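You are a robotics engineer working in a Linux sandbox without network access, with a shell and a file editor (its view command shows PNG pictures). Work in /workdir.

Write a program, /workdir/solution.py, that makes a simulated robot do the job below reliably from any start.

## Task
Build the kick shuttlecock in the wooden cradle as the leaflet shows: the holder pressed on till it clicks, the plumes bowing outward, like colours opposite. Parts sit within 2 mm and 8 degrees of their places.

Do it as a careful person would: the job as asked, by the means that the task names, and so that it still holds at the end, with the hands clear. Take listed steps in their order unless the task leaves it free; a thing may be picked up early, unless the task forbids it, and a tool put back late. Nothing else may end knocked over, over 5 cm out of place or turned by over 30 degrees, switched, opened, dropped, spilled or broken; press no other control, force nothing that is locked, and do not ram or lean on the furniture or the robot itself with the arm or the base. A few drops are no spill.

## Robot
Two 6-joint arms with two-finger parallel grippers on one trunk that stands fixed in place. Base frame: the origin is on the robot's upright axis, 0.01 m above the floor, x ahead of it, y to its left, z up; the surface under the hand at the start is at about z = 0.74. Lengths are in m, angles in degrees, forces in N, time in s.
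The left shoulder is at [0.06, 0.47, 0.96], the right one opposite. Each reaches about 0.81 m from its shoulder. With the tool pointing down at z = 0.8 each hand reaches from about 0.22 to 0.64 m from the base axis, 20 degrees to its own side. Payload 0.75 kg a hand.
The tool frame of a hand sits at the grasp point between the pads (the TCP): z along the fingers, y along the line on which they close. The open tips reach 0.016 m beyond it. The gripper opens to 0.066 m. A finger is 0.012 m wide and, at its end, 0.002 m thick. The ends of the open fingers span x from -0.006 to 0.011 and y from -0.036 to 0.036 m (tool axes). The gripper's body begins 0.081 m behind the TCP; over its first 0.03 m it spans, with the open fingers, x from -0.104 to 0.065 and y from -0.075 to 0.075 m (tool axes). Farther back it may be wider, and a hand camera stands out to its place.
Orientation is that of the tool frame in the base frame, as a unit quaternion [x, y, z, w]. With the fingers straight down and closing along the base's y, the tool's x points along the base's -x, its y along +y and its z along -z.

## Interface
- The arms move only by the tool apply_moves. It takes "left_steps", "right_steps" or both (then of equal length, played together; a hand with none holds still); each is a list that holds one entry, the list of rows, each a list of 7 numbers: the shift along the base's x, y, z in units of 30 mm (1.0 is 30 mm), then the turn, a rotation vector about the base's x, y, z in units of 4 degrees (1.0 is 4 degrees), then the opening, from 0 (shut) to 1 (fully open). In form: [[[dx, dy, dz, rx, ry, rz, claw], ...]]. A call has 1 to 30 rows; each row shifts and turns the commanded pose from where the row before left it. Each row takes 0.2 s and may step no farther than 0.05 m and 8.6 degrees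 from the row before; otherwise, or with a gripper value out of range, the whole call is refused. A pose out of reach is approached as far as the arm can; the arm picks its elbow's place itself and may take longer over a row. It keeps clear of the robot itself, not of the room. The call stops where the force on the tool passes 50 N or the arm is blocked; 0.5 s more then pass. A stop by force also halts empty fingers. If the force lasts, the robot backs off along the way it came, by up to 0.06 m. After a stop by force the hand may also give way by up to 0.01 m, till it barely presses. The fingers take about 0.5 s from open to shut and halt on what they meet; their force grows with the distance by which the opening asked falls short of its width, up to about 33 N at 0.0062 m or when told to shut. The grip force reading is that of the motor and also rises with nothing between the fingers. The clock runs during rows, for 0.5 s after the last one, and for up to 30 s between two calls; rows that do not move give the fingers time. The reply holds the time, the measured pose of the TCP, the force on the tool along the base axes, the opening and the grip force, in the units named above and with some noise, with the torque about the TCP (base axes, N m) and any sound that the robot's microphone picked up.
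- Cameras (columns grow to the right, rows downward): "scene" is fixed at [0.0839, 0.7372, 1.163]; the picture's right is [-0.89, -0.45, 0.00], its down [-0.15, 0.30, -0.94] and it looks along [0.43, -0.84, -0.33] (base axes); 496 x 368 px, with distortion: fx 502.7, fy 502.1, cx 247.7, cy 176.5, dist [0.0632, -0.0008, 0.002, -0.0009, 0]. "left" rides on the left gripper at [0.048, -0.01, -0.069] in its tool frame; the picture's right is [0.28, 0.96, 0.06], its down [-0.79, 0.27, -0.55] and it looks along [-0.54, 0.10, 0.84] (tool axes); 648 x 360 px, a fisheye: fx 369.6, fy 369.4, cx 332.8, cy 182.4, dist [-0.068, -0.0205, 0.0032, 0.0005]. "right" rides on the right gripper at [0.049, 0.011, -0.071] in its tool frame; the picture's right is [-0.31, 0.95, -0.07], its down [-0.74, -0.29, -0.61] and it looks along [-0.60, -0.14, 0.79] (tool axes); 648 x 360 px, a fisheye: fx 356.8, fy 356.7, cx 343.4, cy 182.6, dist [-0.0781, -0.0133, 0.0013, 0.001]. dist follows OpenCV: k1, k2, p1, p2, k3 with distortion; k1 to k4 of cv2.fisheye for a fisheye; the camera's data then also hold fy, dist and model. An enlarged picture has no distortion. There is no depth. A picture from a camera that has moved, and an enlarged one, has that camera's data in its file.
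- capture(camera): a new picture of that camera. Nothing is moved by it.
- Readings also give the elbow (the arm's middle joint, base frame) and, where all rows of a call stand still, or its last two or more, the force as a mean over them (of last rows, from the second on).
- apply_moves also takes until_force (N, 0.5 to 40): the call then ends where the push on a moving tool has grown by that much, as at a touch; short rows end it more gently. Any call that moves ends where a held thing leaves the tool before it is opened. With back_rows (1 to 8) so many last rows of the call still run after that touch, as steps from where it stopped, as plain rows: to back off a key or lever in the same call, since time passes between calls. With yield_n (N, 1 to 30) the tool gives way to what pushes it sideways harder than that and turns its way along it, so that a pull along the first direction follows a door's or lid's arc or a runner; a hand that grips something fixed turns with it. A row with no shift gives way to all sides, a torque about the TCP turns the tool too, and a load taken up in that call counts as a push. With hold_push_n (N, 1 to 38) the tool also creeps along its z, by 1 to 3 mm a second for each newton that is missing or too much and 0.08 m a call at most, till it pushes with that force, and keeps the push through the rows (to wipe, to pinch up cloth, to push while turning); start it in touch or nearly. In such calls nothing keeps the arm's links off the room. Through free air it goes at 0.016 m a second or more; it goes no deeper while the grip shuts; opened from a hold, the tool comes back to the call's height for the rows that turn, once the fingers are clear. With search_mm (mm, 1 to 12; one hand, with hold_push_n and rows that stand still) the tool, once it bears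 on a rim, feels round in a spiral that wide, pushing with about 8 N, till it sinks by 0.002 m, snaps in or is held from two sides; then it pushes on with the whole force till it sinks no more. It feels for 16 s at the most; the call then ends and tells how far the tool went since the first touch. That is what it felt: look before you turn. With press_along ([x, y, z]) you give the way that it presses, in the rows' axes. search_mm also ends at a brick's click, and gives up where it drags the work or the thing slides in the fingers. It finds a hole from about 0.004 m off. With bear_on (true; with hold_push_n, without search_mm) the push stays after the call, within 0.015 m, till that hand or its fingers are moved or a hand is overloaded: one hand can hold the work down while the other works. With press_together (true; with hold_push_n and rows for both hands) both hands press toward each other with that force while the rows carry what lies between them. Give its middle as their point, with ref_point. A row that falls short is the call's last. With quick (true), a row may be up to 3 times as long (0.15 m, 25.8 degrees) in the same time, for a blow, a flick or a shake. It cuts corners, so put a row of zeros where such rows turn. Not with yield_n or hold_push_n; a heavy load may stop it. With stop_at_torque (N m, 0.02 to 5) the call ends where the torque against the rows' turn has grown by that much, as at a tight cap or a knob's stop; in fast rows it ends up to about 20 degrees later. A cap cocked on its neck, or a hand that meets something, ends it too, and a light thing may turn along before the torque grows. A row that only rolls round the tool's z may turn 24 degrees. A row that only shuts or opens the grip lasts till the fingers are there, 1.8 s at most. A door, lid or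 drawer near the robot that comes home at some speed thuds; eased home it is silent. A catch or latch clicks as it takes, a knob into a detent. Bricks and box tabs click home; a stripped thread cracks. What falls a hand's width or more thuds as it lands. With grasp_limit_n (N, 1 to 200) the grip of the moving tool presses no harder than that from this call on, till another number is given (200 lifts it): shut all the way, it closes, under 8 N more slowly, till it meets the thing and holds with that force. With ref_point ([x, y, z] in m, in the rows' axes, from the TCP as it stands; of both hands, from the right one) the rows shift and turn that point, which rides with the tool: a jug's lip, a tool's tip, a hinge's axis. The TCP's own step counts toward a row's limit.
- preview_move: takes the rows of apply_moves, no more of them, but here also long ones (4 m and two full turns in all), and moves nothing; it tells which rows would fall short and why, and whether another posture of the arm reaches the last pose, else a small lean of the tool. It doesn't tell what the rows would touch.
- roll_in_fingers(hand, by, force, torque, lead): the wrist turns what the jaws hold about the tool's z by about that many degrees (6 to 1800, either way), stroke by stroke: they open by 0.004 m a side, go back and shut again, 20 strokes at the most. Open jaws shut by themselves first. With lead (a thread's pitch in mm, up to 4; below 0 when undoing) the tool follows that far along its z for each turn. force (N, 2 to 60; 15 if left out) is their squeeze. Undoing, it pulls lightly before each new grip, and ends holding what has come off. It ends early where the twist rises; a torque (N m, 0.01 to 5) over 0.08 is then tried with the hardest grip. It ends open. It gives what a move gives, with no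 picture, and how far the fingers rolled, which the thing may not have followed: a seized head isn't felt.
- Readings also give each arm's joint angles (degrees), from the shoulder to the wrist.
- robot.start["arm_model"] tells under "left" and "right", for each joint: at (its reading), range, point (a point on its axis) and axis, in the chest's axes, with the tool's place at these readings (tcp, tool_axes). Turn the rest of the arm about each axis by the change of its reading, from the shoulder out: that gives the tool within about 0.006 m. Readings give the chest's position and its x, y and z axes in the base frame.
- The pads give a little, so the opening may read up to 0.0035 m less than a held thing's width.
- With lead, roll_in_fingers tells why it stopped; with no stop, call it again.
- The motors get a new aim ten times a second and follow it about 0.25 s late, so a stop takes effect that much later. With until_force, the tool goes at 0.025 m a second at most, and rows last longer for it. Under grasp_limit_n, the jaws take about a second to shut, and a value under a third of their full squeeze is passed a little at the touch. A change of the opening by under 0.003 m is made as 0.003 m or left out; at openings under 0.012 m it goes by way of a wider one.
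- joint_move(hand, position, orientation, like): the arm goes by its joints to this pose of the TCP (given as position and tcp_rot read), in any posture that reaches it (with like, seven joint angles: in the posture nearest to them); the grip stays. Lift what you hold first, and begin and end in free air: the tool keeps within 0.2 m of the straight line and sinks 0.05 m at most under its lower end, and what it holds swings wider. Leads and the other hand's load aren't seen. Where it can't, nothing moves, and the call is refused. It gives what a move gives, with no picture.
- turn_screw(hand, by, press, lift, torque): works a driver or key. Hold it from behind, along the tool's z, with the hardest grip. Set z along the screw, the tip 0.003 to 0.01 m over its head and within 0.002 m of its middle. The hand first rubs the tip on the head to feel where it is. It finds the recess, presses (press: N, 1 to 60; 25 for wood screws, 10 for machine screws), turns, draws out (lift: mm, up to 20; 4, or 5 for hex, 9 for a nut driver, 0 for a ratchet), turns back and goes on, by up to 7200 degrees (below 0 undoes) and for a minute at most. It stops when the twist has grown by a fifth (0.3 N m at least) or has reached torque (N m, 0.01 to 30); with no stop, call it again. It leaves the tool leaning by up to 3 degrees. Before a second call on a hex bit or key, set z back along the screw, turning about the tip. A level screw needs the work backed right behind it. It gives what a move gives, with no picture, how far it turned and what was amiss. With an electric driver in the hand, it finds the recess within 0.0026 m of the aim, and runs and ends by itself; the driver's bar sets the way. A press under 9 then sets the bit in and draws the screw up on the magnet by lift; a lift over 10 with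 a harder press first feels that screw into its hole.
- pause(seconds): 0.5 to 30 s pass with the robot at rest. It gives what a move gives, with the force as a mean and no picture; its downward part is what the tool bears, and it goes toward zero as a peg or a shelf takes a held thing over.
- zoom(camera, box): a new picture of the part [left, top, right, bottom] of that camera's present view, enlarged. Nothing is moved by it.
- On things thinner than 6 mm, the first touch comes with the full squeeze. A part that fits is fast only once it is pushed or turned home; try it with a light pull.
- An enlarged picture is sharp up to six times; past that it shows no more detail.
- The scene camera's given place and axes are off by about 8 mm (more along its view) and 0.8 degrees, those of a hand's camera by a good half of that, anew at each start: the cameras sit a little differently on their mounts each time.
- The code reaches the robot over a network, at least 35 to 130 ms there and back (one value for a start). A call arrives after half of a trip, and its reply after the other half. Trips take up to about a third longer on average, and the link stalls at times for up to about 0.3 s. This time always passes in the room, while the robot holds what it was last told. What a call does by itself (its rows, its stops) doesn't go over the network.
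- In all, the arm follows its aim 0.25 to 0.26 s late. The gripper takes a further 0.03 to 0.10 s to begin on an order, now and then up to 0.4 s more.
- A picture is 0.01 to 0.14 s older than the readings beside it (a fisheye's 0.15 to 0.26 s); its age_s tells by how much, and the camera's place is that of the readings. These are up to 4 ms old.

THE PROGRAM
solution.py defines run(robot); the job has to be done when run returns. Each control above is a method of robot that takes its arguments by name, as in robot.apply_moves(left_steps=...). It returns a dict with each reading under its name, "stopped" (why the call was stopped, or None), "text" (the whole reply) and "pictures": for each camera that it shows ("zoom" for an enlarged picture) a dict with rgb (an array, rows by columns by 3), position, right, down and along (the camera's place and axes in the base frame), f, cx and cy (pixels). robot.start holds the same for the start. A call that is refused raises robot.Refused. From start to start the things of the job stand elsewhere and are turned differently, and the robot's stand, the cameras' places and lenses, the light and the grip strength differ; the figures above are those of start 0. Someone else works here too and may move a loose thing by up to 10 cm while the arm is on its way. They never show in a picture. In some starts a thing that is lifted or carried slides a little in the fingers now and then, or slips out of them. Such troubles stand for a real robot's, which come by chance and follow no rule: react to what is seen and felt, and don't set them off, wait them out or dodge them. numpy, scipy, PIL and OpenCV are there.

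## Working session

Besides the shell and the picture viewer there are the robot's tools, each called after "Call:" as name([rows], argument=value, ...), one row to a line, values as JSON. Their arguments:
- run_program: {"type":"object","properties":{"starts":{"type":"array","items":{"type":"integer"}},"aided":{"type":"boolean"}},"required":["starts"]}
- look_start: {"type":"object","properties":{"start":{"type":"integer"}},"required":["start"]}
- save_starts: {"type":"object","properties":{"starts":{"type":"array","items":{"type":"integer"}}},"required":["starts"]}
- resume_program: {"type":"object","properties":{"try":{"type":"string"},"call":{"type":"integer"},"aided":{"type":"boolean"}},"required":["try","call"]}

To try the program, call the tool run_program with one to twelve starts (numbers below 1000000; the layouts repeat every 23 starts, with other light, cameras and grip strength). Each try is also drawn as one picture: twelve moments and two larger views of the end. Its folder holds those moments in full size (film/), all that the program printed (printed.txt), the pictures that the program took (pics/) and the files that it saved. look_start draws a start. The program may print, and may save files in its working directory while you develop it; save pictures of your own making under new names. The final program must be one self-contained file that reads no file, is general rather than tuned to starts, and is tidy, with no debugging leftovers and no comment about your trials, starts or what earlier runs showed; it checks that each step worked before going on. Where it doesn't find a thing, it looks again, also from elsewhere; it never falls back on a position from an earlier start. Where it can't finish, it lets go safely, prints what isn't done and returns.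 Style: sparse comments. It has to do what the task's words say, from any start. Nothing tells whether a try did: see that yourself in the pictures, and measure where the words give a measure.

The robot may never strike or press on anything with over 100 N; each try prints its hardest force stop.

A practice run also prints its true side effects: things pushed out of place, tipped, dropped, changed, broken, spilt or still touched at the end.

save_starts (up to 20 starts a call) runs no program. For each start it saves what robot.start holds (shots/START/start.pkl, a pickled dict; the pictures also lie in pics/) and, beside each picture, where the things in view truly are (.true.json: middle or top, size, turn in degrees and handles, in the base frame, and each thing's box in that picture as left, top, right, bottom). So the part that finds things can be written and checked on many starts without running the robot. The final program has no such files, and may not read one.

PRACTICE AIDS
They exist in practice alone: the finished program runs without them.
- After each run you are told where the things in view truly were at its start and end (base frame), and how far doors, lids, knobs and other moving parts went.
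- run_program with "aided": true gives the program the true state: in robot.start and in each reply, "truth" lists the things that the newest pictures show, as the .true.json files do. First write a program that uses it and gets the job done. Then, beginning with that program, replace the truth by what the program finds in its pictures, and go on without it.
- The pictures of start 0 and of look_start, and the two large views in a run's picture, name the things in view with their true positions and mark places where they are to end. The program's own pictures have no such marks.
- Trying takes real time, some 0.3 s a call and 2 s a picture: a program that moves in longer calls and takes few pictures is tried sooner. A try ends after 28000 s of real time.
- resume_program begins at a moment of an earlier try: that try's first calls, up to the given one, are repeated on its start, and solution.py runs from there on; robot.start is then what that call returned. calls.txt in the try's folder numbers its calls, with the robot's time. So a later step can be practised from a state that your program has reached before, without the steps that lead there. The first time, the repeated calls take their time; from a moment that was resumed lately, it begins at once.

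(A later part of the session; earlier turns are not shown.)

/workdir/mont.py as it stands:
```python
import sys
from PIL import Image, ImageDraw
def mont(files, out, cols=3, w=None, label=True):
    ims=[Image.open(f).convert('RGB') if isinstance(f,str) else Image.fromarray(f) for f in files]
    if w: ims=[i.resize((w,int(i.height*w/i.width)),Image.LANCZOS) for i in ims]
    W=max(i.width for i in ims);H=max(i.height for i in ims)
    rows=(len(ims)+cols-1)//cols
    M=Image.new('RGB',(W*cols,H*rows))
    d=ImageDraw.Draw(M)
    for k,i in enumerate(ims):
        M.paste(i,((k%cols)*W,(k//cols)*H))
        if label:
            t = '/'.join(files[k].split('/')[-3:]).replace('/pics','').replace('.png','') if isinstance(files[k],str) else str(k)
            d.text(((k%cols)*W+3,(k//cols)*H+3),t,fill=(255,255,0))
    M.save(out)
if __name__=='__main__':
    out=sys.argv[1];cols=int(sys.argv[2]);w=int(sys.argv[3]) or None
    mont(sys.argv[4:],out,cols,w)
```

```bash
cd /workdir; cat src/e_find.py src/f_room.py src/g_plan.py
```

```text
# ---------------------------------------------------------------- finding the parts

LOOSE = np.r_[[10 * MM] * 3, [20 * DEG] * 3, 1e-5]
LEVEL = np.r_[[10 * MM] * 3, 0.3 * DEG, 0.3 * DEG, 20 * DEG, 1e-5]
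ANY_SIZE = np.r_[np.zeros(6), 0.05]


def sample(image, uv):
    flat = np.float32(uv).reshape(-1, 2)
    rows = np.resize(flat, (len(flat) // 4096 + 1, min(len(flat), 4096), 2))
    return cv2.remap(image, rows, None, cv2.INTER_LINEAR).ravel()[:len(flat)].reshape(uv.shape[:-1])


@lru_cache(120)
def colour_map(view, colour, blur):
    if blur:
        return cv2.GaussianBlur(colour_map(view, colour, 0), (0, 0), blur * view.f) * view.clear
    like = likeness(colour, view.image)
    if colour == 'white':
        pale = view.image.min(-1)
        ridge = cv2.morphologyEx(pale, cv2.MORPH_TOPHAT, np.ones((int(0.02 * view.f) * 2 + 1,) * 2))
        like *= np.clip(5 * ridge / (pale + 0.01) - 0.4, 0, 1)
    return like


def evidence(views, colour, points, blur=0.002):
    """How much the views agree that these points of the room have this colour."""
    total = count = 0
    for view in views:
        uv = view.project(points)
        total, count = total + sample(colour_map(view, colour, blur), uv), count + sample(view.clear, uv)
    return total / np.maximum(count + 0.3, 2.5)


def showing(views, point, most=8):
    good = [v for v in views if sample(v.clear, v.project([point]))[0] > 0.5]
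    return sorted(good, key=lambda v: norm(v.T[:3, 3] - point))[:most]


class Part(Body):
    """A body that is looked for by a ring of its colour and pinched across its width at one of the heights in grips."""

    def __init__(self, name, shape, colour, ring_height, ring_radii, width=0, grips=(), squeeze=7):
        super().__init__(shape)
        self.name, self.colour, self.width, self.grips, self.squeeze = name, colour, width * MM, grips, squeeze
        self.seated = False
        self.mark, self.radii = ring_height * MM * UP, np.array(ring_radii) * MM

    @property
    def opening(self):
        return self.width * self.scale + 10 * MM

    def axis_at(self, height):
        return pose(p=height * MM * self.scale * UP)

    def awkwardness(self, height, yaw, lean):
        return np.minimum(0.6 * lean ** 2, 1.5)

    def marked_at(self, R, place):
        return pose(R, place - R @ self.mark * self.scale)

    def patterns(self, x, y):
        r, (inner, outer) = np.hypot(x, y), self.radii * self.scale
        yield (r >= inner) & (r <= outer), (r < inner - 4 * MM) | (abs(r - outer - 8 * MM) < 4 * MM)

    def spots(self, views, low, high):
        """The places in a box whose colours look most like this part's."""
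        cell = np.array([2.5, 2.5, 4]) * MM
        points = np.stack(np.meshgrid(*map(np.arange, low, high, cell), indexing='ij'), axis=-1)
        colour = np.stack([evidence(views, self.colour, layer) for layer in np.moveaxis(points, 2, 0)], axis=-1)
        score = np.max([cv2.filter2D(colour, -1, on / on.sum() - off / off.sum())
                        for on, off in self.patterns(*np.mgrid[-16:17, -16:17] * cell[0])], axis=0)
        peaks = (score == ndimage.maximum_filter(score, (7, 7, 5))) & (score > 0.12)
        return points[peaks][np.argsort(-score[peaks] * self.promise(views, points[peaks]))]

    def promise(self, views, places):
        return 1

    def guesses(self, views, place, fallen):
        turns = np.array([(0, 0, spin) for spin in (0, 30, 60)] + [(0, 180, 0)] * fallen
                         + [(yaw, tilt, 0) for yaw in range(0, 360, 40) for tilt in (40, 90, 135)] * fallen)
        return self.marked_at(Rotation.from_euler('ZYZ', turns, degrees=True).as_matrix(), place)

    def search(self, views, low, high, others=(), count=1, fallen=False, doubt=0):
        """Bodies like this one in a box, each with its match to the views, the best first."""
        found, tried = [], 0
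        for place in self.spots(views, low, high):
            sure, near = [b for b in found if b.match > 0.65], showing(views, place)
            if len(sure) >= count or tried == 10:
                break
            if len(near) < 2 or any(b.shows(self.colour, place) for b in sure + list(others)):
                continue
            tried += 1
            for T in self.guesses(near, place, fallen):
                body = Body(self.shape, T, self.scale)
                fit({body: (LEVEL if abs(T[2, 2]) > 0.999 else LOOSE) + doubt}, near, 5 * MM, others)
                rivals = [b for b in found if b.shows(self.colour, apply(body.T, self.mark * body.scale))]
                if all(b.match < body.match for b in rivals):
                    found = [b for b in found if b not in rivals] + [body]
        return sorted(found, key=lambda b: -b.match)


class Plume(Part):
    def __init__(self, vane):
        super().__init__(vane + ' plume', plume_shape(vane), 'white', 25, (0, 0), 2.8, (11, 29, 48), 200)
        self.vane = vane

    def axis_at(self, height):
        slope = (spine(height + 4) - spine(height - 4)) / 8
        return pose(rot([0, slope, 0]), np.array([spine(height), 0, height]) * MM * self.scale)

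    def awkwardness(self, height, yaw, lean):
        on_corners = (height < 20) & (abs(np.sin(2 * yaw)) > 0.1)
        return abs(height - 29) / 100 + np.exp((abs(np.cos(lean)) - 0.75) / 0.1) + 9 * on_corners

    def patterns(self, x, y):
        for angle in np.arange(0, 180, 10) * DEG:
            along, across = abs(x * np.cos(angle) + y * np.sin(angle)), abs(y * np.cos(angle) - x * np.sin(angle))
            yield (along < 22 * MM) & (across < 1.3 * MM), (along < 22 * MM) & (abs(across - 6 * MM) < 2 * MM)

    def promise(self, views, places):
        """How much of the vane's colour lies at the right distance from each place."""
        round_it = np.concatenate([circle(r, z, sides=120) for r in (65, 80) for z in range(-16, 21, 4)]) * MM
        return np.clip([evidence(views, self.vane, place + round_it).max() for place in places], 0.02, 0.4)

    def guesses(self, views, place, fallen):
        """The pose that puts shaft and vane on their colours, by a random search."""
        rng = np.random.default_rng(0)
        shaft = np.array([(spine(z), 0, z) for z in (2, 8, 15, 25, 35, 45, 54, 62)]) * MM * self.scale
        vane = np.array([(spine(z), y, z) for z, w in ((72, 4), (88, 9), (108, 9), (120, 4)) for y in (-w, w)])
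        vane = vane * MM * self.scale
        R = Rotation.from_euler('ZYZ', rng.uniform((0, 50, 0), (360, 120, 360), (20000, 3)), degrees=True).as_matrix()
        places = place + rng.normal(0, MM, (20000, 3)) + R[:, :, 2] * rng.normal(0, 8 * MM, (20000, 1))
        for blur in np.repeat([0.008, 0.005, 0.002], 3):
            T = self.marked_at(R, places)
            score = np.sqrt(evidence(views, 'white', apply(T, shaft), blur)).mean(1) ** 3
            score *= 0.02 + np.sqrt(evidence(views, self.vane, apply(T, vane), blur)).mean(1)
            best = np.repeat(np.argsort(-score)[:100], 20)
            R = R[best] @ rot(rng.normal(0, [5 * blur, 5 * blur, 50 * blur], (2000, 3)))
            places = places[best] + rng.normal(0, 0.15 * blur, (2000, 3)) + R[:, :, 2] * rng.normal(0, 2 * MM, (2000, 1))
        return T[best[:1]]


# ---------------------------------------------------------------- the room

CELL = 1.5 * MM
AREA = np.array([(0.2, -0.5), (0.76, 0.5)])


def mismatch(views, images, z):
    """For each cell of the work area, how much the views disagree if it is at this height."""
    size = tuple(np.ceil((AREA[1] - AREA[0]) / CELL).astype(int))
    total, squares, count = np.zeros(size + (9,), np.float32), np.zeros(size, np.float32), np.zeros(size, np.float32)
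    for view, image in zip(views, images):
        lens = np.array([[view.f, 0, view.centre[0]], [0, view.f, view.centre[1]], [0, 0, 1]])
        plane = np.c_[[0, CELL, 0], [CELL, 0, 0], np.r_[AREA[0], z] - view.T[:3, 3]]
        flat = cv2.warpPerspective(image, lens @ view.T[:3, :3].T @ plane, size[::-1], flags=cv2.INTER_LINEAR | cv2.WARP_INVERSE_MAP)
        seen = cv2.erode(np.uint8(flat[..., 3] > 0.99), None)
        x, y, w, h = cv2.boundingRect(seen)
        if min(w, h) > 2:
            part = np.s_[y:y + h, x:x + w]
            colour = np.ascontiguousarray(flat[part][..., :3])
            slope = np.dstack([cv2.Sobel(colour, -1, 1, 0), cv2.Sobel(colour, -1, 0, 1)])
            slope /= np.sqrt(np.einsum('ijk,ijk->ij', slope, slope) + 0.05)[..., None]
            looks = np.dstack([slope, cv2.transform(colour, 4 * np.eye(3) - 1.1)]) * seen[part][..., None]
            total[part] += looks
            squares[part] += np.einsum('ijk,ijk->ij', looks, looks)
            count[part] += seen[part]
    common = np.einsum('ijk,ijk->ij', total, total) / np.maximum(count, 1)
    return np.where(count < 3, np.nan, np.sqrt(np.abs(squares - common) / np.maximum(count - 1, 1)))


def height_map(views, table, parts):
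    """Heights over the table of all but the parts, by a plane sweep with semi-global smoothing."""
    images = []
    for view in views:
        rays = view.ray(np.transpose(np.indices(view.size)))
        covered = np.zeros(view.clear.shape, np.uint8)
        for part in parts:
            for corners in part.shape.pieces:
                outline = np.int32(view.project(apply(part.pose_in(view), part.scale * corners)).clip(-9999, 9999))
                cv2.fillConvexPoly(covered, cv2.convexHull(outline), 1)
        usable = view.clear * (1 - cv2.dilate(covered, None)) * (-rays[..., 2] > (view.T[2, 3] - table) / 0.6)
        images.append(np.dstack([np.log(view.image + 0.05), usable]))
    heights = np.arange(0, 90, 2.5) * MM
    cost = np.array([mismatch(views, images, table + h) for h in heights])
    cost = np.minimum(cost - np.nanmedian(cost[0]), 0.2)
    cost = np.where(np.isnan(cost), np.nan_to_num(cost[0]), cost) + np.float32(1.8 * heights + 0.05 * (heights > 0))[:, None, None]
    total = np.zeros_like(cost)
    for axis in (1, 2):
        for way in (1, -1):
            run = np.zeros_like(cost.take(0, axis))
            for line, out in zip(np.moveaxis(cost, axis, 0)[::way], np.moveaxis(total, axis, 0)[::way]):
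                run = run - run.min(0)
                run = line + np.minimum(np.minimum(run, 1.2), ndimage.minimum_filter1d(run, 3, axis=0) + 0.3)
                out += run
    return ndimage.grey_opening(ndimage.median_filter(heights[total.argmin(0)], 3), 3)


def room_points(heights, table, marks):
    """Points on the tops and walls of a height map, and columns under the marks on tall things."""
    foot = ndimage.minimum_filter(heights, 3)
    levels = np.arange(5, 90, 2.5)[:, None, None] * MM
    k, i, j = np.nonzero((levels < heights + MM) & (levels > foot - MM))
    low = np.c_[AREA[0] + CELL * np.c_[i, j], table + levels.ravel()[k]]
    tall = marks[marks[:, 2] > table + 0.07]
    tall = tall[(norm(tall[:, None] - tall) < 0.04).sum(1) > 3]
    columns = [(x, y, z) for x, y, top in tall for z in np.arange(top + 0.02, table, -0.01)]
    return thinned(np.r_[low, np.reshape(columns, (-1, 3))], 2.5 * MM)


# ---------------------------------------------------------------- planning

PINCH = np.array([3.5, 0, 12]) * MM
PARK = np.radians([0, -10, 90, 0, 90, 0])
AMPLE = 0.02
LINK_RADIUS = 0.045
HOPELESS = 40


def backed(T, by):
    return T @ pose(p=(0, 0, -by))


def margin(points):
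    """The room left round points of the hand, which grows away from the finger tips."""
    return 0.06 * norm(points - PINCH).clip(0, 0.15)


def hand_clearance(poses, gap, points):
    shape, out = hand_shape(gap), []
    for back in inv(poses):
        x, y, z = local = back[:3, :3] @ points.T + back[:3, 3:]
        near = local.T[(np.maximum(abs(x), abs(y)) < 0.07 - z) & (abs(x + 0.025) < 0.12) & (abs(y) < 0.105) & (z > -0.23)]
        out.append(np.min(shape.gaps(near).min(1) - margin(near), initial=AMPLE))
    return np.array(out)


def tightness(clearance):
    return 2.5 * np.exp(-clearance / (3 * MM))


def strain(chain, q):
    """A cost for postures near a joint's end, a straight elbow or a straight wrist."""
    spare = np.minimum(q - chain.range[:, 0], chain.range[:, 1] - q) / DEG
    _, _, elbow, twist, wrist, roll = np.moveaxis(q / DEG, -1, 0)
    cost = np.exp((8 - spare) / 4).sum(-1) + np.exp((38 - elbow) / 8) + np.exp((20 - wrist) / 6)
    return np.where((spare.min(-1) > 3) & (elbow > 27) & (wrist > 10), cost + (twist / 300) ** 2 + (roll / 400) ** 2, np.inf)


def link_axes(chain, q):
    shoulder, elbow, wrist = np.moveaxis(chain.links(q), -2, 0)
    return np.concatenate([np.linspace(shoulder, elbow, 8, axis=-2), np.linspace(elbow, wrist, 12, axis=-2)], axis=-2)


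def arm_points(arm, q, hand=True):
    ball = LINK_RADIUS * unit(box(*[(-1, 0, 1)] * 3))
    links = (link_axes(arm.chain, q)[:, None] + ball).reshape(-1, 3)
    return np.r_[links, apply(arm.chain.fk(q), hand_shape(round(arm.gap, 3)).skin)] if hand else links


class Space:
    """What one arm has to keep clear of; load holds the points of what it carries, in the tool frame."""

    def __init__(self, arm, table, points, gap, load=None):
        self.arm, self.chain, self.table, self.points, self.gap, self.load = arm, arm.chain, table, points, round(gap, 3), load
        self.coarse = cKDTree(thinned(points, 8 * MM))

    def clearance(self, q):
        T = self.chain.fk(q)
        tips = cKDTree(T[:, :3, 3])
        near = [points[tips.query(points, distance_upper_bound=r)[0] < r] for points, r in ((self.points, 0.05), (self.coarse.data, 0.24))]
        corners = np.concatenate(hand_shape(self.gap).pieces)
        x, _, z = np.moveaxis(apply(T, corners), -1, 0)
        gaps = [hand_clearance(T, self.gap, np.concatenate(near))[:, None], z - self.table + 4 * MM - 2 * margin(corners), x - 0.13,
                self.coarse.query(link_axes(self.chain, q), distance_upper_bound=0.08)[0] - LINK_RADIUS - 0.01]
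        if self.load is not None:
            load = apply(T, self.load)
            gaps += [self.coarse.query(load, distance_upper_bound=0.03)[0] - 3 * MM, load[..., 2] - self.table]
        return np.concatenate(gaps, axis=1).min(1)

    def cost(self, poses, rise, back=0.05):
        """How awkward each tool pose is, with the ways straight up and straight back from it."""
        flat = poses.reshape(-1, 4, 4)
        _, first, copies = np.unique(flat.round(5) + 0, axis=0, return_index=True, return_inverse=True)
        T = flat[first]
        q = self.chain.ik(np.array([T, backed(T, 0.015), shifted(T, 0.5 * rise * UP), backed(T, back), shifted(T, rise * UP)]))
        cost = strain(self.chain, q).max(0)
        cost[apply(T, np.concatenate(hand_shape(self.gap).pieces))[..., 2].min(1) < self.table - 6 * MM] = np.inf
        able = cost < HOPELESS
        if able.any():
            cost[able] += sum(share * tightness(self.clearance(q[k, able])) for k, share in enumerate((0.6, 0.3, 0.3)))
        return cost[copies].reshape(poses.shape[:-2])

    def path(self, goal):
        """Joint positions that lead to the goal: straight if that is clear, else by way of raised ones."""
        rng, ends = np.random.default_rng(0), np.array([self.arm.q, goal])
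        poses, at_ends = self.chain.fk(ends), self.clearance(ends)
        best, best_path = -np.inf, None
        for k in range(60):
            way = rng.normal((0, 0, 1), 0.6, (2, 3)) - poses[:, :3, 2] * rng.uniform(0, 1, (2, 1))
            vias = [q for q in self.chain.ik(shifted(poses, way * min(0.02 + 0.006 * k, 0.12))) if k and strain(self.chain, q) < HOPELESS]
            if k > 10 and k % 2:
                vias.insert(len(vias) // 2, PARK + (ends.mean(0) - PARK) * rng.uniform(0, 1, 6))
            path = [ends[0], *vias, goal]
            q = np.concatenate([np.linspace(a, b, int(norm((b - a) * [40, 40, 30, 14, 14, 9])) + 2) for a, b in zip(path, path[1:])])
            from_ends = norm(self.chain.fk(q)[:, None, :3, 3] - poses[:, :3, 3])
            spare = np.min(self.clearance(q) - np.minimum(np.min(at_ends - 3 * MM + 0.15 * from_ends, axis=1), 0.8 * AMPLE))
            if spare > best:
                best, best_path = spare, path[1:]
            if best >= 0:
                break
        log('  path', self.arm.side, k, best / MM, at_ends / MM) if k > 10 else 0  # dev
        if best < -12 * MM:
            raise Trouble(f'the {self.arm.side} arm has no free way')
        return best_path

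    def viewpoint(self, point, rival, hides):
        """A posture that shows a point from the side, across the line of sight of a camera at rival."""
        heading, slope, roll, distance = grid(np.arange(0, 360, 12) * DEG, np.array([12, 22, 34, 48, 65]) * DEG,
                                              np.arange(0, 360, 45) * DEG, [0.085, 0.12, 0.17, 0.24])
        T = pose(p=point) @ turn('z', heading) @ turn('y', np.pi / 2 + slope) @ turn('z', roll)
        T = T @ pose(p=-np.c_[0.03 - 0.38 * distance, 0 * distance, distance])
        q, eyes = self.chain.ik(T), apply(T, self.arm.mount[:3, 3])
        sight = unit(eyes - point)
        cost = strain(self.chain, q) + 6 * distance + 2.5 * dot(sight, unit(rival - point)) ** 2 + 3 * (sight[:, 2] - 0.45) ** 2
        marks = point + box(*[(-6 * MM, 6 * MM)] * 3)
        best, choice = HOPELESS, None
        for batch in np.array_split(np.argsort(cost)[:1200], 30):
            batch = batch[cost[batch] < best]
            for k in batch[self.clearance(q[batch]) > 0.9 * AMPLE] if len(batch) else ():
                total = cost[k] + 4 * hides(marks, eyes[k]).mean()
                if total < best:
                    best, choice = total, q[k]
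        if choice is None:
            raise Trouble(f'the {self.arm.side} arm has no place to look from')
        return choice


@lru_cache(16)
def grasps(part):
    """Tool poses in the part's frame that pinch it, and a cost for each."""
    height, yaw, lean = grid(part.grips, np.arange(0, 360, 15) * DEG, np.arange(-180, 180, 10) * DEG)
    G = np.array([part.axis_at(h) for h in height]) @ turn('z', yaw) @ turn('y', np.pi + lean) @ pose(p=-PINCH)
    skin = thinned(part.shape.skin * part.scale, 3 * MM)
    cost = part.awkwardness(height, yaw, lean)
    able = cost < 3
    able[able] = hand_clearance(G[able], round(part.width * part.scale + 6 * MM, 3), skin) > 0
    return G[able], cost[able]


def handover_cost(part, given, taken):
    """A rough cost for each pair of grasps: the hands should face each other and pinch at different places."""
    a, b = (apply(G, PINCH + np.outer([-0.5, 0.5], [0, part.width * part.scale, 0])) for G in (given, taken))
    apart = np.minimum(cdist(a[:, 0], b[:, 0]), cdist(a[:, 0], b[:, 1])) > 12 * MM
    return np.where(apart, 1.5 + np.exp((given[:, :3, 2] @ taken[:, :3, 2].T + 0.2) / 0.15), np.inf)
```

```bash
cd /workdir; cat src/h_job.py src/dev.py; for f in exp/e1.py exp/e3.py exp/survey.py cu.py t17.py t20.py; do echo "### $f"; cat $f; done
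```

```text
# ---------------------------------------------------------------- the job

HOVER = 0.045
HELD = np.r_[[3 * MM] * 3, [6 * DEG] * 3, 1e-5]
FIRM = np.r_[[0.5 * MM] * 3, [1 * DEG] * 3, 1e-5]


class Lost(Trouble):
    def __init__(self, part):
        super().__init__(f'the {part.name} is not where it was')
        self.part = part


class Bench:
    """The arms, the parts and the room round them."""

    def __init__(self, robot):
        self.arms = {side: Arm(robot, side) for side in SIDES}
        self.arms['left'].other, self.arms['right'].other = self.arms['right'], self.arms['left']
        self.cradle = Part('cradle', CRADLE, 'steel', 15, (20, 26))
        self.foot = Part('rubber foot', FOOT, 'black', 7, (0, 17), 7, [18.5], 2)
        self.foot.squash, self.cradle.seated = 0.8 * MM, True
        self.washer = Part('steel washer', disc_shape('steel', 13.76, 2), 'steel', 2, (4, 13), 27.5, [1])
        self.red = Part('red disc', disc_shape('red', 17.65, 3), 'red', 3, (4, 17), 35.3, [1.5])
        self.yellow = Part('yellow disc', disc_shape('yellow', 17.65, 3), 'yellow', 3, (4, 17), 35.3, [1.5])
        self.holder = Part('feather holder', HOLDER, 'blue', 14, (0, 11), 23.9, [17], 200)
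        self.plumes = [Plume(vane) for vane in ('pink', 'pink', 'green', 'green')]
        self.parts = [self.cradle, self.foot, self.holder, self.red, self.yellow, *self.plumes, self.washer]
        self.decoys, self.marks, self.table, self.room = [], None, 0.745, np.zeros((0, 3))

    def recognise(self, views):
        """Looks in these views for each part whose place is not known."""
        first = self.cradle.T is None
        low, high = np.r_[AREA[0], self.table - 0.012], np.r_[AREA[1], self.table + 0.055]
        for part in self.parts:
            if part.T is not None:
                continue
            twins = [p for p in self.parts if p.name == part.name and p.T is None]
            known = self.known()
            lookalikes = part is self.washer and first
            found = part.search(views, low, high, known, len(twins) + 2 * lookalikes, doubt=ANY_SIZE * first)
            log(part.name, [(round(b.match, 2), round(b.scale, 3)) for b in found[:4]])  # dev
            found = [b for b in found if b.match > 0.4]
            if lookalikes and self.red.T is not None and self.yellow.T is not None:
                a, b = self.red.T[:3, 3], self.yellow.T[:3, 3]
                found.sort(key=lambda body: norm(np.cross(body.T[:3, 3] - a, unit(b - a))) - 0.05 * body.match)
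                self.decoys = found[1:]
            for twin, body in zip(twins, found):
                twin.T, twin.scale, twin.match = body.T, body.scale, body.match
        if first:
            known = [p for p in self.parts if p.T is not None]
            scale = np.median([p.scale for p in known])
            log('scales', np.array([p.scale for p in known]) * 100, scale)  # dev
            for part in self.parts:
                part.scale = scale
            for part in known:
                fit({part: LEVEL if part.T[2, 2] > 0.999 else LOOSE}, showing(views, part.T[:3, 3]), 2 * MM, known)
            self.table = self.cradle.T[2, 3]

    def known(self):
        return [p for p in self.parts if p.T is not None] + self.decoys

    def where(self, part):
        return self.arms[part.hand].T @ part.T if part.hand else part.T

    def space(self, arm, part=None, beside=None):
        """The room of an arm as things stand or, given a part, for pinching that; beside stands for the other arm."""
        points, load = [self.room], None
        for body in self.known():
            if body is not part and body.hand == arm.side:
                load = apply(body.T, thinned(body.shape.skin * body.scale, 5 * MM))
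            elif body is not part:
                points.append(apply(self.where(body), body.shape.skin * body.scale))
        if beside is not None or not part:
            points.append(arm_points(arm.other, arm.other.q) if beside is None else beside)
        return Space(arm, self.table, np.concatenate(points), part.opening if part else arm.gap, load)

    def go(self, arm, q):
        if np.isnan(q).any():
            raise Trouble(f'a pose is out of the {arm.side} arm\'s reach')
        if np.abs(q - arm.q).max() > 2 * DEG:
            arm.follow(self.space(arm).path(q), 0.7)

    def watch(self, arm, point, poses=()):
        """Puts the other hand's camera where it sees a point beside this arm, also when that is at these poses."""
        postures = [arm.q, *(arm.chain.ik(T) for T in poses)]
        screens = [Body(hand_shape(round(arm.gap, 3)), arm.chain.fk(q)) for q in postures]
        screens += [p for p in self.plumes if p.seated]
        room = cKDTree(self.room)

        def hides(marks, eye):
            hidden = room.query(np.linspace(marks, eye, 40), distance_upper_bound=4 * MM)[0].min(0) < 1
            for body in screens:
                local = apply(inv(body.T), np.r_[marks, [eye]]) / body.scale
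                hidden |= body.shape.crossed(local[:-1], local[-1], MM).any(1)
            return hidden

        arm.other.grip(OPEN)
        space = self.space(arm.other, beside=np.concatenate([arm_points(arm, q) for q in postures]))
        self.go(arm.other, space.viewpoint(point, apply(arm.chain.fk(postures[-1]), arm.mount[:3, 3]), hides))

    def prospects(self, part, seats):
        """For each arm and grasp, the cost of getting the part from there into one of the seats."""
        G, awkward = grasps(part)
        handover = handover_cost(part, G, G)
        best = direct = {arm: awkward + self.space(arm, part).cost(seats[:, None] @ G, HOVER).min(0) for arm in self.arms.values()}
        for _ in range(3):
            best = {arm: np.minimum(direct[arm], awkward + (handover + best[arm.other]).min(1)) for arm in direct}
        log('  direct', np.array([d.min() for d in direct.values()]))  # dev
        return best

    def close_on(self, arm, part, grasp):
        """From a little way off, brings the open fingers round a part by sight and shuts them."""
        body, views = Body(part.shape, self.where(part), part.scale), []
        others = [p for p in self.known() if p is not part]
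        doubt = LEVEL if body.T[2, 2] > 0.999 and not part.hand else LOOSE
        for reach, back, within in ((5, 16, 1.5), (2, 5, 1), (1, 0, 0.6), (1, 0, 0.8)):
            views.append(arm.look(apply(body.T, part.shape.middle), part.shape.radius + 12 * MM))
            fit({body: doubt / 5}, views, reach * MM, others)
            log('  close', part.name, body.match, between(self.where(part), body.T) / np.repeat([MM, DEG], 3), snap('close', views[-1:]))  # dev
            if body.match < 0.4:
                raise Lost(part)
            miss = arm.settle(backed(shifted(body.T, -views[-1].shift) @ grasp, back * MM), PINCH, within * MM, 5)
            log('    miss', miss / MM, arm.force)  # dev
        arm.grip(0, part.squeeze)
        part.T, part.hand = inv(arm.T) @ shifted(body.T, -views[-1].shift), arm.side

    def check_hold(self, part):
        arm = self.arms[part.hand]
        view, before = arm.look(apply(self.where(part), part.shape.middle), part.shape.radius + 12 * MM), part.T
        fit({part: HELD}, [view], 5 * MM, self.known(), 0.01 * MM)
        log('  hold', part.name, part.match, arm.gap / MM, between(before, part.T) / np.repeat([MM, DEG], 3), snap('hold', [view]))  # dev
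        if part.match < 0.4:
            raise Lost(part)

    def pick(self, part, prospects):
        G = grasps(part)[0]
        costs = {arm: onward + self.space(arm, part).cost(part.T @ G, 0.04) for arm, onward in prospects.items()}
        arm = min(costs, key=lambda a: costs[a].min())
        grasp = G[costs[arm].argmin()]
        log('pick', part.name, arm.side, costs[arm].min(), prospects[arm][costs[arm].argmin()], (part.T @ grasp)[:3, 2], arm.chain.ik(part.T @ grasp) / DEG)  # dev
        if costs[arm].min() > HOPELESS:
            raise Trouble(f'no hand can take the {part.name} to its place')
        self.go(arm.other, PARK)
        arm.grip(part.opening)
        self.go(arm, arm.chain.ik(backed(part.T @ grasp, 0.05)))
        self.close_on(arm, part, grasp)
        arm.glide(shifted(arm.T, 0.035 * UP))
        self.check_hold(part)

    def takings(self, part, onward):
        """The cost of each grasp for the other hand while this one holds the part."""
        G, gap = grasps(part)[0], round(part.opening, 3)
        cost = onward + handover_cost(part, inv(part.T)[None], G)[0]
        likely, rest = np.split(np.argsort(cost), [120])
        cost[rest], relative = np.inf, part.T @ G[likely]
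        cost[likely] += tightness(np.minimum(*(hand_clearance(T, gap, hand_shape(gap).points) for T in (relative, inv(relative)))))
        return cost

    def hand_over(self, part, grasp):
        giver = self.arms[part.hand]
        taker, rng = giver.other, np.random.default_rng(0)
        given = pose(Rotation.random(6000, rng).as_matrix(), rng.uniform((0.32, -0.1, 0.1), (0.5, 0.2, 0.25), (6000, 3)) + self.table * UP)
        taken = given @ part.T @ grasp
        q, p = (arm.chain.ik(np.array([T, backed(T, 0.05)])) for arm, T in ((giver, given), (taker, taken)))
        cost = strain(giver.chain, q).max(0) + strain(taker.chain, p).max(0) + 3 * (given[:, 2, 3] - self.table)
        for k in np.argsort(cost)[:40]:
            if cost[k] < HOPELESS and all(self.space(arm, part, arm_points(arm.other, theirs[0, k], False)).clearance(own[:, k]).min() > 0.9 * AMPLE
                                          for arm, own, theirs in ((giver, q, p), (taker, p, q))):
                break
        else:
            raise Trouble(f'there is no room to hand the {part.name} over')
        log('handover', cost[k], q[0, k] / DEG, p[0, k] / DEG, given[k, :3, 3])  # dev
        self.go(taker, PARK)
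        taker.grip(part.opening)
        self.go(giver, q[0, k])
        self.check_hold(part)
        self.go(taker, taker.chain.ik(backed(self.where(part) @ grasp, 0.05)))
        self.close_on(taker, part, grasp)
        self.let_go(giver, part)
        self.check_hold(part)

    def let_go(self, arm, part):
        arm.grip(part.opening)
        arm.glide(backed(arm.T, 0.045))

    def fetch(self, part, seats):
        """Gets the part into a grasp from which it can go into one of the seats; gives that seat's number."""
        prospects = self.prospects(part, seats)
        if not part.hand:
            self.pick(part, prospects)
        for _ in range(4):
            arm = self.arms[part.hand]
            direct = self.space(arm, part).cost(seats @ inv(part.T), HOVER)
            taken = self.takings(part, prospects[arm.other])
            log('  direct or taken', direct.min(), taken.min())  # dev
            if direct.min() < min(taken.min() + 0.5, HOPELESS):
                return direct.argmin()
            if taken.min() < HOPELESS:
                self.hand_over(part, grasps(part)[0][taken.argmin()])
        raise Trouble(f'no grasp gets the {part.name} into its place')

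    def measure(self, part, base, reach):
        """Fits a part and what it goes on to a picture from each hand."""
        middle = (apply(self.where(part), part.shape.middle) + base.T[:3, 3]) / 2
        views = [arm.look(middle, part.shape.radius + 0.03) for arm in self.arms.values()]
        doubts = {p: FIRM if p is self.holder else FIRM / 100 for p in (self.cradle, self.foot, self.yellow, self.holder) if p.seated}
        fit({**doubts, part: HELD}, views, reach, self.known(), 1.5 * MM)
        log('  measure', part.match, base.match, np.ravel([v.shift / MM for v in views]).round(1), snap(part.name, views))  # dev
        if part.match < 0.35:
            raise Lost(part)

    def insert(self, part, base, seat, entry, rest):
        """Lowers a held part into its seat on a base; it enters at the height entry over the seat and stops at rest."""
        arm = self.arms[part.hand]

        def goal(height):
            return base.T @ shifted(seat, height * UP) @ inv(part.T)

        def step(height, within, reach=1.5 * MM, tries=6):
            arm.settle(goal(height), part.T[:3, 3], np.array(within) * MM, tries)
            self.measure(part, base, reach)
            miss = between(seat, inv(base.T) @ self.where(part))
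            log('    at', height / MM, miss / np.repeat([MM, DEG], 3), arm.force, inv(part.T)[:3, 3] / MM)  # dev
            return norm(miss[:2]), miss[2]

        hover = shifted(goal(HOVER), base.T[:3, :2] @ (2.5 * seat[:2, 3]))
        if self.space(arm).clearance(arm.chain.ik(hover)[None])[0] < 5 * MM:
            self.go(arm.other, PARK)
        self.go(arm, arm.chain.ik(hover))
        self.watch(arm, apply(base.T, seat[:3, 3] + entry * UP), [goal(rest), backed(goal(rest), 0.045), goal(entry)])
        log('insert', part.name, arm.side, arm.q / DEG, arm.other.q / DEG)  # dev
        self.measure(part, base, 5 * MM)
        step(entry + 12 * MM, (2, 2, 3))
        for _ in range(8):
            aside, height = step(entry + 2.5 * MM, (0.45, 0.45, 1))
            if aside < 0.6 * MM:
                aside, height = step(max(entry - 3 * MM, rest), (1, 1, 1.5), tries=1)
                if aside < 1.5 * MM:
                    break
        else:
            raise Trouble(f'the {part.name} does not go in')
        return step


import pickle, time, io
np.set_printoptions(suppress=True, linewidth=220, precision=2)
_T0 = time.time()
LOGFILE = 'log.txt'
def log(*a):
    if LOGFILE is None:
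        print(*a); return
    with open(LOGFILE, 'a') as f:
        print(f'[{time.time()-_T0:.0f}]', *[round(float(x), 3) if isinstance(x, float) else x for x in a], file=f)
def pack(v):
    d = {k: x for k, x in v.__dict__.items() if not k.startswith('_') and k not in ('image', 'clear')}
    d['rgb'] = cv2.imencode('.png', v.rgb)[1]
    return d
def unpack(d):
    v = View.__new__(View); v.__dict__.update(d); v.rgb = cv2.imdecode(d['rgb'], 1); v.shift = np.zeros(3)
    return v

def overlay(view, outlines, crop=None, size=480):
    os_ = [o for o in outlines if o.view is view]
    P = [(view.project(w), t / o.weight.clip(1e-9)) for o in os_ for w, m, t in [o.pull(0.2 * MM)]]
    lo, span = np.zeros(2), float(view.size.max())
    if crop and P:
        a = np.concatenate([p for p, _ in P]); span = np.ptp(a, axis=0).max() * crop + 8; lo = (a.min(0) + a.max(0)) / 2 - span / 2
    k = size / span
    im = cv2.warpAffine(view.rgb, np.array([[k, 0, -lo[0] * k], [0, k, -lo[1] * k]]), (size, size), flags=cv2.INTER_CUBIC)
    im = np.uint8(255 * (im / 255) ** 0.8)
    for p, t in P:
        for q, w in zip((p - lo) * k, t):
            cv2.circle(im, tuple(int(x) for x in (q * 16).clip(-1e6, 1e6)), 14, (0, 255, 255) if w > .5 else (255, 0, 0), -1, cv2.LINE_AA, 4)
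    return im

def restore(b, W):
    for a in b.arms.values(): a.correct(W['err'][a.side]); a.white = W['white'][a.side]
    for p, T in zip(b.parts, W['T']): p.T, p.scale = T, W['scale']
    b.decoys = [Body(b.washer.shape, T, W['scale']) for T in W['decoys']]
    b.table, b.room, b.marks = W['table'], W['room'], W['marks']

_KEYS = set()
def note(reply):
    note.n = getattr(note, 'n', 0) + 1
    extra = [l for l in reply['text'].split('\n') if not l.startswith(('left', 'right', 'time', 'chest')) and l.strip()]
    if extra and (reply['stopped'] or tuple(extra) not in _KEYS or 'sound' in reply['text']): log('  NOTE', reply['time'], reply['stopped'], extra, [k for k in reply if not k.startswith(('left', 'right', 'time', 'chest'))])
    _KEYS.add(tuple(extra))

def snap(label, views):
    snap.n = getattr(snap, 'n', 0) + 1
    im = np.hstack([overlay(v, fit.outlines, 1.25, 400) for v in views[-2:]])
    cv2.putText(im, f'{snap.n} {label}', (4, 392), 0, .5, (255, 255, 0))
    cv2.imwrite(f's{snap.n:03d}.jpg', im[..., ::-1]); return f'#{snap.n}'

def cached(robot, cls):
    import os
    n = int(os.getcwd().split('start')[-1]); b = cls(robot); restore(b, pickle.load(open(f'/workdir/sv/w{n}.pkl', 'rb')))
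    return b
### exp/e1.py
SPIN=turn('z',np.arange(0,360,15)*DEG)
def run(robot):
    import traceback
    b=cached(robot,Bench);s=b.foot.scale*MM
    b.cradle.T=b.cradle.T@turn('z',-np.round(np.arctan2(b.cradle.T[1,0],b.cradle.T[0,0])/(np.pi/2))*np.pi/2)
    try:
      for p,base,z,entry,rest in ((b.foot,b.cradle,12,3,0),(b.washer,b.foot,9,16.5,6),(b.red,b.foot,11,14.5,6),(b.yellow,b.foot,14,11.5,6),(b.holder,b.foot,17,8.5,0)):
        seats=shifted(SPIN[::6 if p is b.holder else 1],z*s*UP)
        seat=seats[b.fetch(p,base.T@seats)]
        step=b.insert(p,base,seat,entry*s,rest*s);arm=b.arms[p.hand]
        if rest: step(rest*s,(2,2,1),tries=2)
        else:
            for F in (4,8,14,22,32):
                arm.grip(0,200);r=arm.press(p.T[:3,3],F);arm.grip(0,p.squeeze);b.measure(p,base,3*MM);log('after press',F,between(seat,inv(base.T)@b.where(p))/np.repeat([MM,DEG],3),arm.force)
        p.T,p.hand,p.seated=base.T@seat,None,True
        if p is b.foot: p.T=base.T@seats[0]
        b.let_go(arm,p);b.measure(p,base,2*MM);log('placed',p.name,between(seat,inv(base.T)@p.T)/np.repeat([MM,DEG],3))
    except Exception: log(traceback.format_exc()[-300:])
### exp/e3.py
def run(robot):
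    import traceback
    b=cached(robot,Bench)
    for p in b.plumes[::2]:
      try:
        T0=p.T;G,aw=grasps(p)
        b.pick(p,{a:aw for a in b.arms.values()})
        for h in (0,11):
            c=b.takings(p,aw+(abs(apply(G,PINCH)[:,2]/MM-h)>2));log('taking',c.min(),apply(G[c.argmin()],PINCH)/MM,G[c.argmin()][:3,2],'from',apply(inv(p.T),PINCH)/MM,inv(p.T)[:3,2])
            b.hand_over(p,G[c.argmin()])
        for a in b.arms.values():
            if a.side!=p.hand: b.go(a,PARK)
        arm=b.arms[p.hand];arm.grip(p.opening);p.T=p.hand=None
      except Exception: log(traceback.format_exc()[-400:]);break
### exp/survey.py
SURVEY=[[15,-5,110,-10,70,-70],[15,5,110,-35,35,-50],[15,40,40,30,115,-25],[15,25,75,-10,110,-10],[60,45,40,-40,80,-10],[50,0,115,40,40,-5],[20,15,90,20,90,10],[15,5,100,10,100,20],[15,5,105,35,45,25],[60,15,80,-15,100,30],[35,35,50,10,60,105],[70,30,60,-40,95,145]]
PARK=np.radians([0,-10,90,0,90,0])
def survey(robot,arms):
    views=[]
    for side,other in (('right','left'),('left','right')):
        a=arms[side];arms[other].follow([PARK])
        for q in SURVEY:
            a.follow([np.radians(q)]);views.append(a.zoom(np.array([0,-.1,1]),0.6))
    return views
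def run(robot):
    arms={s:Arm(robot,s) for s in SIDES}
    views=survey(robot,arms)
    raw=[pack(v) for v in views]
    st={k:v for k,v in robot.start.items()}
    try: pts=calibrate(arms,views)
    except Trouble as e: print(e);pts=None
    pickle.dump(dict(views=[pack(v) for v in views],pts=pts,err={s:arms[s].error for s in SIDES},start=st),open('log.pkl','wb'))
### cu.py
exec(open('lib.py').read())
class R: pass
def mkarms(start):
    r=R();r.start=start;arms=[Arm(r,s) for s in SIDES];arms[0].other,arms[1].other=arms[1],arms[0];return arms
def load(n):
    L=pickle.load(open(f'sv/c{n}.pkl','rb'));arms=mkarms(L['start'])
    for a in arms: a.correct(L['err'][a.side]);a.white=L['white'][a.side]
    return L,arms,[unpack(d) for d in L['views']]
def upgrade(v,arms):
    v.shift=np.zeros(2);v.joints={s:np.radians([0,-10,90,0,90,0]) for s in SIDES};v.joints[v.side]=v.reading;v.gaps={s:OPEN for s in SIDES};v.locate(arms[SIDES.index(v.side)])
def close0():
    S,arms,_=load(0)
    C=[unpack(d) for d in pickle.load(open('runs/012_start0/log.pkl','rb'))['close']]
    for v in C: upgrade(v,arms)
    for i in range(15,45):
        v=C[i];v.joints['right']=C[i//3*3+2].reading;v.gaps['right']=v.toolgap;v.locate(arms[SIDES.index(v.side)])
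    return arms,C,S
def world(n,robot=None,cls=None):
    W=pickle.load(open(f'/workdir/sv/w{n}.pkl','rb'))
    if robot is None: robot=R();robot.start=W['start']
    b=(cls or Bench)(robot);restore(b,W);return b
### t17.py
exec(open('cu.py').read())
LOGFILE='/tmp/t17.log'
for n in sys.argv[1:]:
    L,arms,V=load(n);t=time.time();log('====',n)
    b=Bench(arms[0].robot);b.marks=L['pts'];b.recognise(V)
    K=[p for p in b.parts if p.T is not None];t1=time.time()
    H=height_map(V,b.table,K);b.room=room_points(H,b.table,b.marks)
    print(n,f'{t1-t:.0f} {time.time()-t1:.0f}s',len(b.room),f'{b.cradle.scale:.3f} {b.table:.3f}','z',np.array([p.T[2,3]-b.table for p in K]).round(4)/MM,[round(p.match*100) for p in K],flush=True)
    pickle.dump(dict(T=[p.T for p in b.parts],scale=b.cradle.scale,decoys=[d.T for d in b.decoys],table=b.table,room=b.room,H=H,marks=b.marks,err=L['err'],white=L['white'],start={k:v for k,v in L['start'].items()}),open(f'sv/w{n}.pkl','wb'))
    im=cv2.applyColorMap(np.uint8(np.clip(H/MM*3.5+20,0,255)),cv2.COLORMAP_TURBO)
    for p in K:
        ij=((apply(p.T,p.shape.skin*p.scale)[:,:2]-AREA[0])/CELL).round().astype(int).clip(0,np.array(H.shape)-1);im[ij[:,0],ij[:,1]]=255
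    cv2.imwrite(f'v/h{n}.png',im[::-1,::-1]);colour_map.cache_clear()
### t20.py
exec(open('cu.py').read())
LOGFILE='/tmp/t20.log'
SPIN=turn('z',np.arange(0,360,15)*DEG)
for n in sys.argv[1:]:
    b=world(n);s=b.foot.scale*MM;o=[];t=time.time()
    b.cradle.T=b.cradle.T@turn('z',-np.round(np.arctan2(b.cradle.T[1,0],b.cradle.T[0,0])/(np.pi/2))*np.pi/2)
    def plan(p,seats):
        pr=b.prospects(p,seats);G=grasps(p)[0];pk={a:b.space(a,p).cost(p.T@G,.04) for a in pr};a=min(pr,key=lambda a:(pr[a]+pk[a]).min());k=(pr[a]+pk[a]).argmin()
        o.append(f'{p.name[:3]} {a.side[0]} {pk[a][k]:.1f}+{pr[a][k]:.1f}({min(x.min() for x in pr.values()):.1f})');p.T=seats[0];p.seated=True
    for p,z in ((b.foot,12),(b.washer,27),(b.red,29),(b.yellow,32),(b.holder,29)):
        plan(p,b.cradle.T@shifted(SPIN[::6 if p is b.holder else 1],z*s*UP))
        if z!=12 and p is not b.holder:p.T=shifted(p.T,-6*s*UP)
    for p,k in zip(b.plumes,(1,3,0,2)):
        plan(p,b.holder.T@pose(SOCKETS[k:k+1,:3,:3],(SOCKETS[k,:3,3]-17*UP)*s))
    print(n,f'{time.time()-t:.0f}s',' | '.join(o),flush=True)
print([len(grasps(p)[0]) for p in b.parts[1:]])
```

View /workdir/start0/pics/000_scene.png

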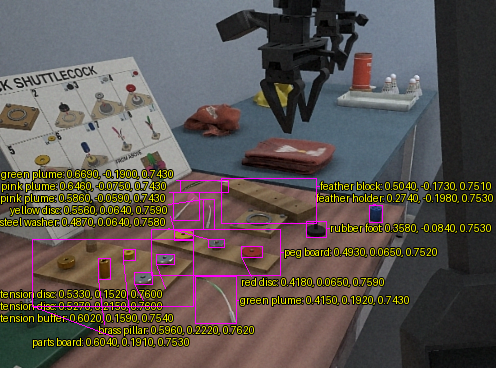

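```bash
cd /workdir; cat runs/030_start2/log.txt | cut -c1-200 | head -30; python mont.py /tmp/m.png 5 380 runs/030_start2/s00[1-5].jpg runs/030_start14/s00[1-5].jpg; ls runs/030_start2 runs/030_start2/pics | head -40
```

```text
[1] pick pink plume left 0.278 0.017 [ 0.09 -0.17 -0.98] [55.2  46.33 75.24  2.29 45.81  2.75]
[6]   close pink plume 0.812 [-1.35  0.09  3.57  0.04  1.91 -0.64] #1
[8]     miss [-0.34  0.05  0.87] [-4.5  5.4  1.3]
[9]   close pink plume 0.832 [-1.09 -0.18  2.31 -0.02  2.08 -0.71] #2
[10]     miss [ 0.    0.06 -0.44] [-0.2  1.6 -0.5]
[11]   close pink plume 0.84 [-0.56 -0.43  0.71  0.18  1.24 -0.66] #3
[12]     miss [-0.09  0.2  -0.11] [-4.2  6.6  1.7]
[13]   close pink plume 0.842 [-0.45 -0.44 -0.01  0.37  1.36 -0.65] #4
[13]     miss [-0.09  0.45 -0.42] [-4.2  6.6  1.7]
[17]   hold pink plume 0.03 1.3 [ 7.51  1.17 -3.61  2.59 -0.09 -5.41] #5
[17] Traceback (most recent call last):
  File "solution.py", line 1479, in run
    b.pick(p,{a:aw for a in b.arms.values()})
    ~~~~~~^^^^^^^^^^^^^^^^^^^^^^^^^^^^^^^^^^^
  File "solution.py", line 1322, in pick
    self.check_hold(part)
    ~~~~~~~~~~~~~~~^^^^^^
  File "solution.py", line 1307, in check_hold
    raise Lost(part)
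<run_path>.Lost: the pink plume is not where it was

runs/030_start2:
calls.txt
film
film.png
log.txt
pics
printed.txt
s001.jpg
s002.jpg
s003.jpg
s004.jpg
s005.jpg
solution.py

runs/030_start2/pics:
000_left.json
000_left.png
000_right.json
000_right.png
000_scene.json
000_scene.png
005_zoom.json
005_zoom.png
008_zoom.json
008_zoom.png
012_zoom.json
012_zoom.png
015_zoom.json
015_zoom.png
018_zoom.json
018_zoom.png
```

View /tmp/m.png

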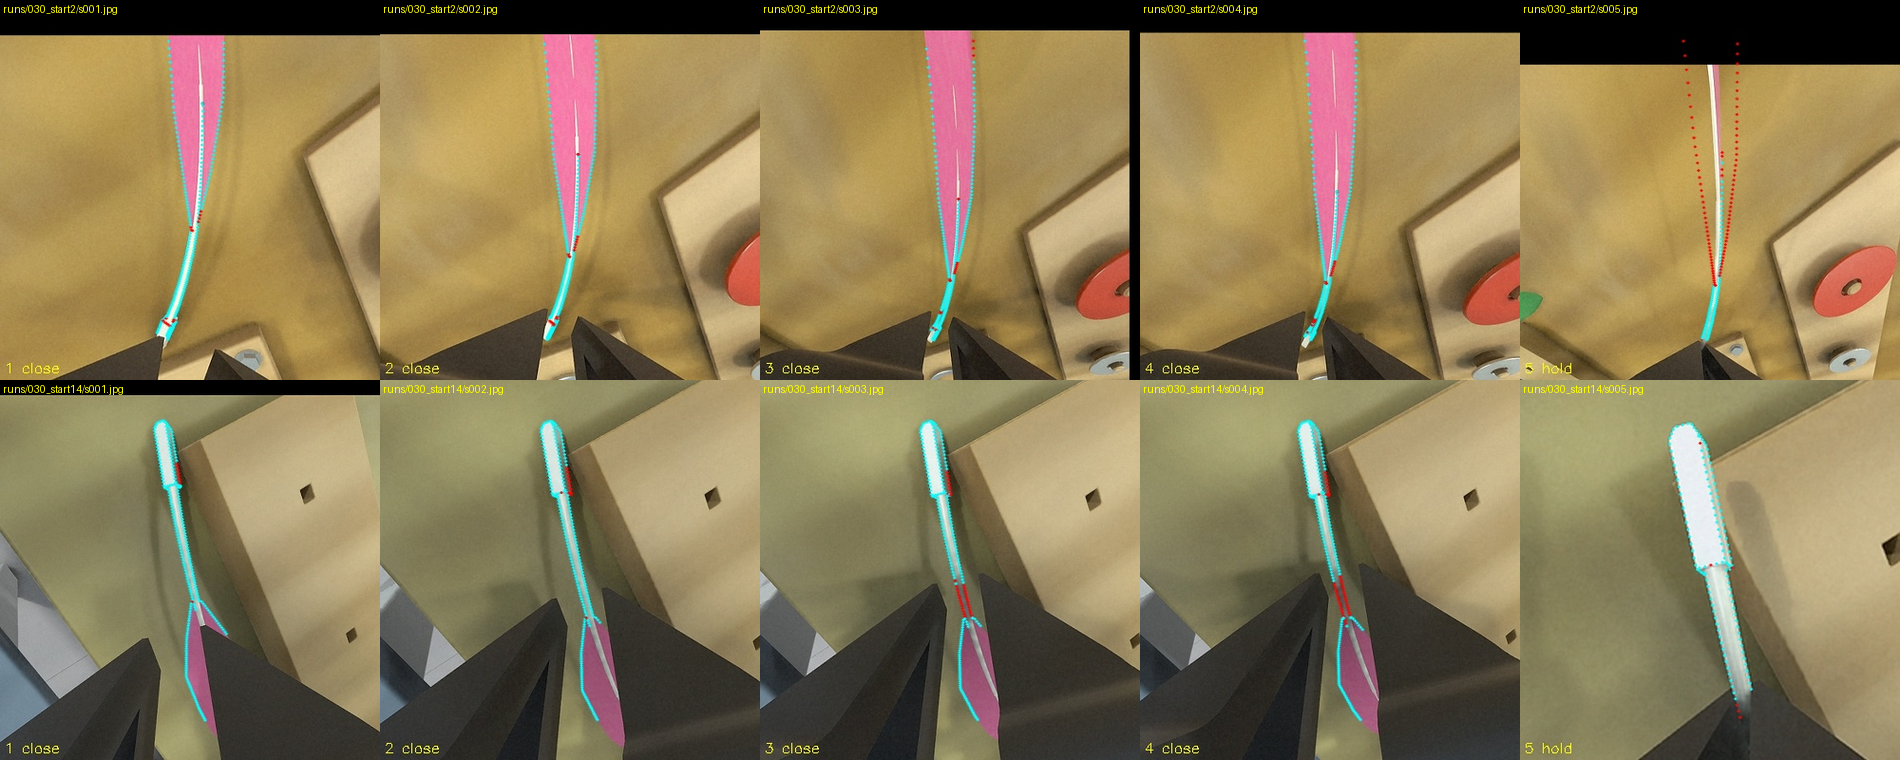

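```bash
cd /workdir; grep -E "pick|taking|hold|handover" runs/030_start14/log.txt | cut -c1-170; cat lib.py; sed -n 1,12p runs/030_start2/calls.txt | cut -c1-200; tail -8 runs/030_start2/calls.txt | cut -c1-250
```

```text
[1] pick pink plume right 0.424 0.207 [-0.05  0.5  -0.86] [ 16.64  30.46 111.52  47.09  43.8   -5.48]
[17]   hold pink plume 0.834 1.9 [-3.68 -0.36 -2.88 13.22 -4.95  3.89] #5
[17] taking 2.713 [ 0.    0.   10.94] [-0.98  0.    0.17] from [ 6.93 -1.1  42.34] [ 0.83 -0.01 -0.56]
[17] handover 0.791 [ 50.96  47.38  90.2  123.52  60.71 -89.34] [ 31.79  30.99 128.25 100.93  71.85  76.66] [0.32 0.09 0.89]
[24]   hold pink plume 0.779 1.9 [ 0.04 -0.57  1.93 -1.59  9.76  0.21] #6
[45]   hold pink plume 0.673 3.0 [-0.14  0.98  0.63  1.31  0.58 -0.84] #11
[45] taking 2.699 [ 2.39  0.   47.74] [ 0.99  0.   -0.16] from [ 0.45 -1.09 10.8 ] [-0.98  0.01  0.17]
[45] handover 0.847 [ 27.11  43.06 116.48 113.84  90.51 103.71] [ 45.69  48.58  76.85 112.96  46.7  -44.02] [0.37 0.12 0.9 ]
[52]   hold pink plume 0.664 3.0 [ 0.35 -1.39 -0.85 -1.85 -1.21  1.  ] #12
[70]   hold pink plume 0.826 1.9 [-0.54 -0.15 -0.29 -3.58  3.63 -0.07] #17
[78] pick green plume right 0.338 0.207 [ 0.28  0.15 -0.95] [ 51.65  43.21  80.78 -11.92  41.51 -14.16]
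[93]   hold green plume 0.701 2.7 [-0.82  0.65 -0.39 -1.7  -0.41  0.14] #22
[93] taking 2.702 [ 0.    0.   10.94] [-0.98  0.    0.17] from [ 2.72  0.34 47.17] [ 0.76 -0.46 -0.47]
[93] handover 0.817 [ 34.73  33.15 117.57 121.42  62.45 112.93] [ 43.79  43.61  87.43  86.16  60.52 135.59] [ 0.37 -0.07  0.88]
[108]   hold green plume 0.435 1.9 [-4.62 -5.06  0.95  1.13 -5.62  5.02] #23
[135]   hold green plume 0.715 3.0 [ 0.11 -0.13 -0.86 -2.97 -0.71  0.15] #28
[135] taking 2.699 [ 2.39  0.   47.74] [ 0.99  0.   -0.16] from [-0.4  -0.06 11.  ] [-0.98 -0.06  0.18]
[135] handover 0.833 [ 27.11  43.06 116.48 113.84  90.51 103.71] [ 46.27  46.98  76.87 108.05  42.47 -39.8 ] [0.37 0.12 0.9 ]
[149]   hold green plume 0.655 3.0 [ 0.16  0.02 -0.25  0.67 -0.16 -0.07] #29
[170]   hold green plume 0.838 1.9 [-0.6  -0.18 -0.27 -2.17  4.18  0.34] #34
import glob as _g
for _f in sorted(_g.glob('/workdir/src/[a-z]_*.py'))+['/workdir/src/dev.py']:
    exec(compile(open(_f).read(),_f,'exec'))
LOGFILE=None
from mont import mont
import glob,sys,json
1 4.8 s apply_moves
2 6.4 s apply_moves
3 9.8 s apply_moves
4 9.9 s zoom
5 12.6 s apply_moves
6 12.7 s zoom
7 14.6 s apply_moves
8 15.6 s apply_moves
9 16.6 s apply_moves
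10 16.7 s zoom
11 18.2 s apply_moves
12 18.3 s zoom
8 15.6 s apply_moves
9 16.6 s apply_moves
10 16.7 s zoom
11 18.2 s apply_moves
12 18.3 s zoom
13 19.8 s apply_moves
14 22.6 s apply_moves
15 22.7 s zoom
```

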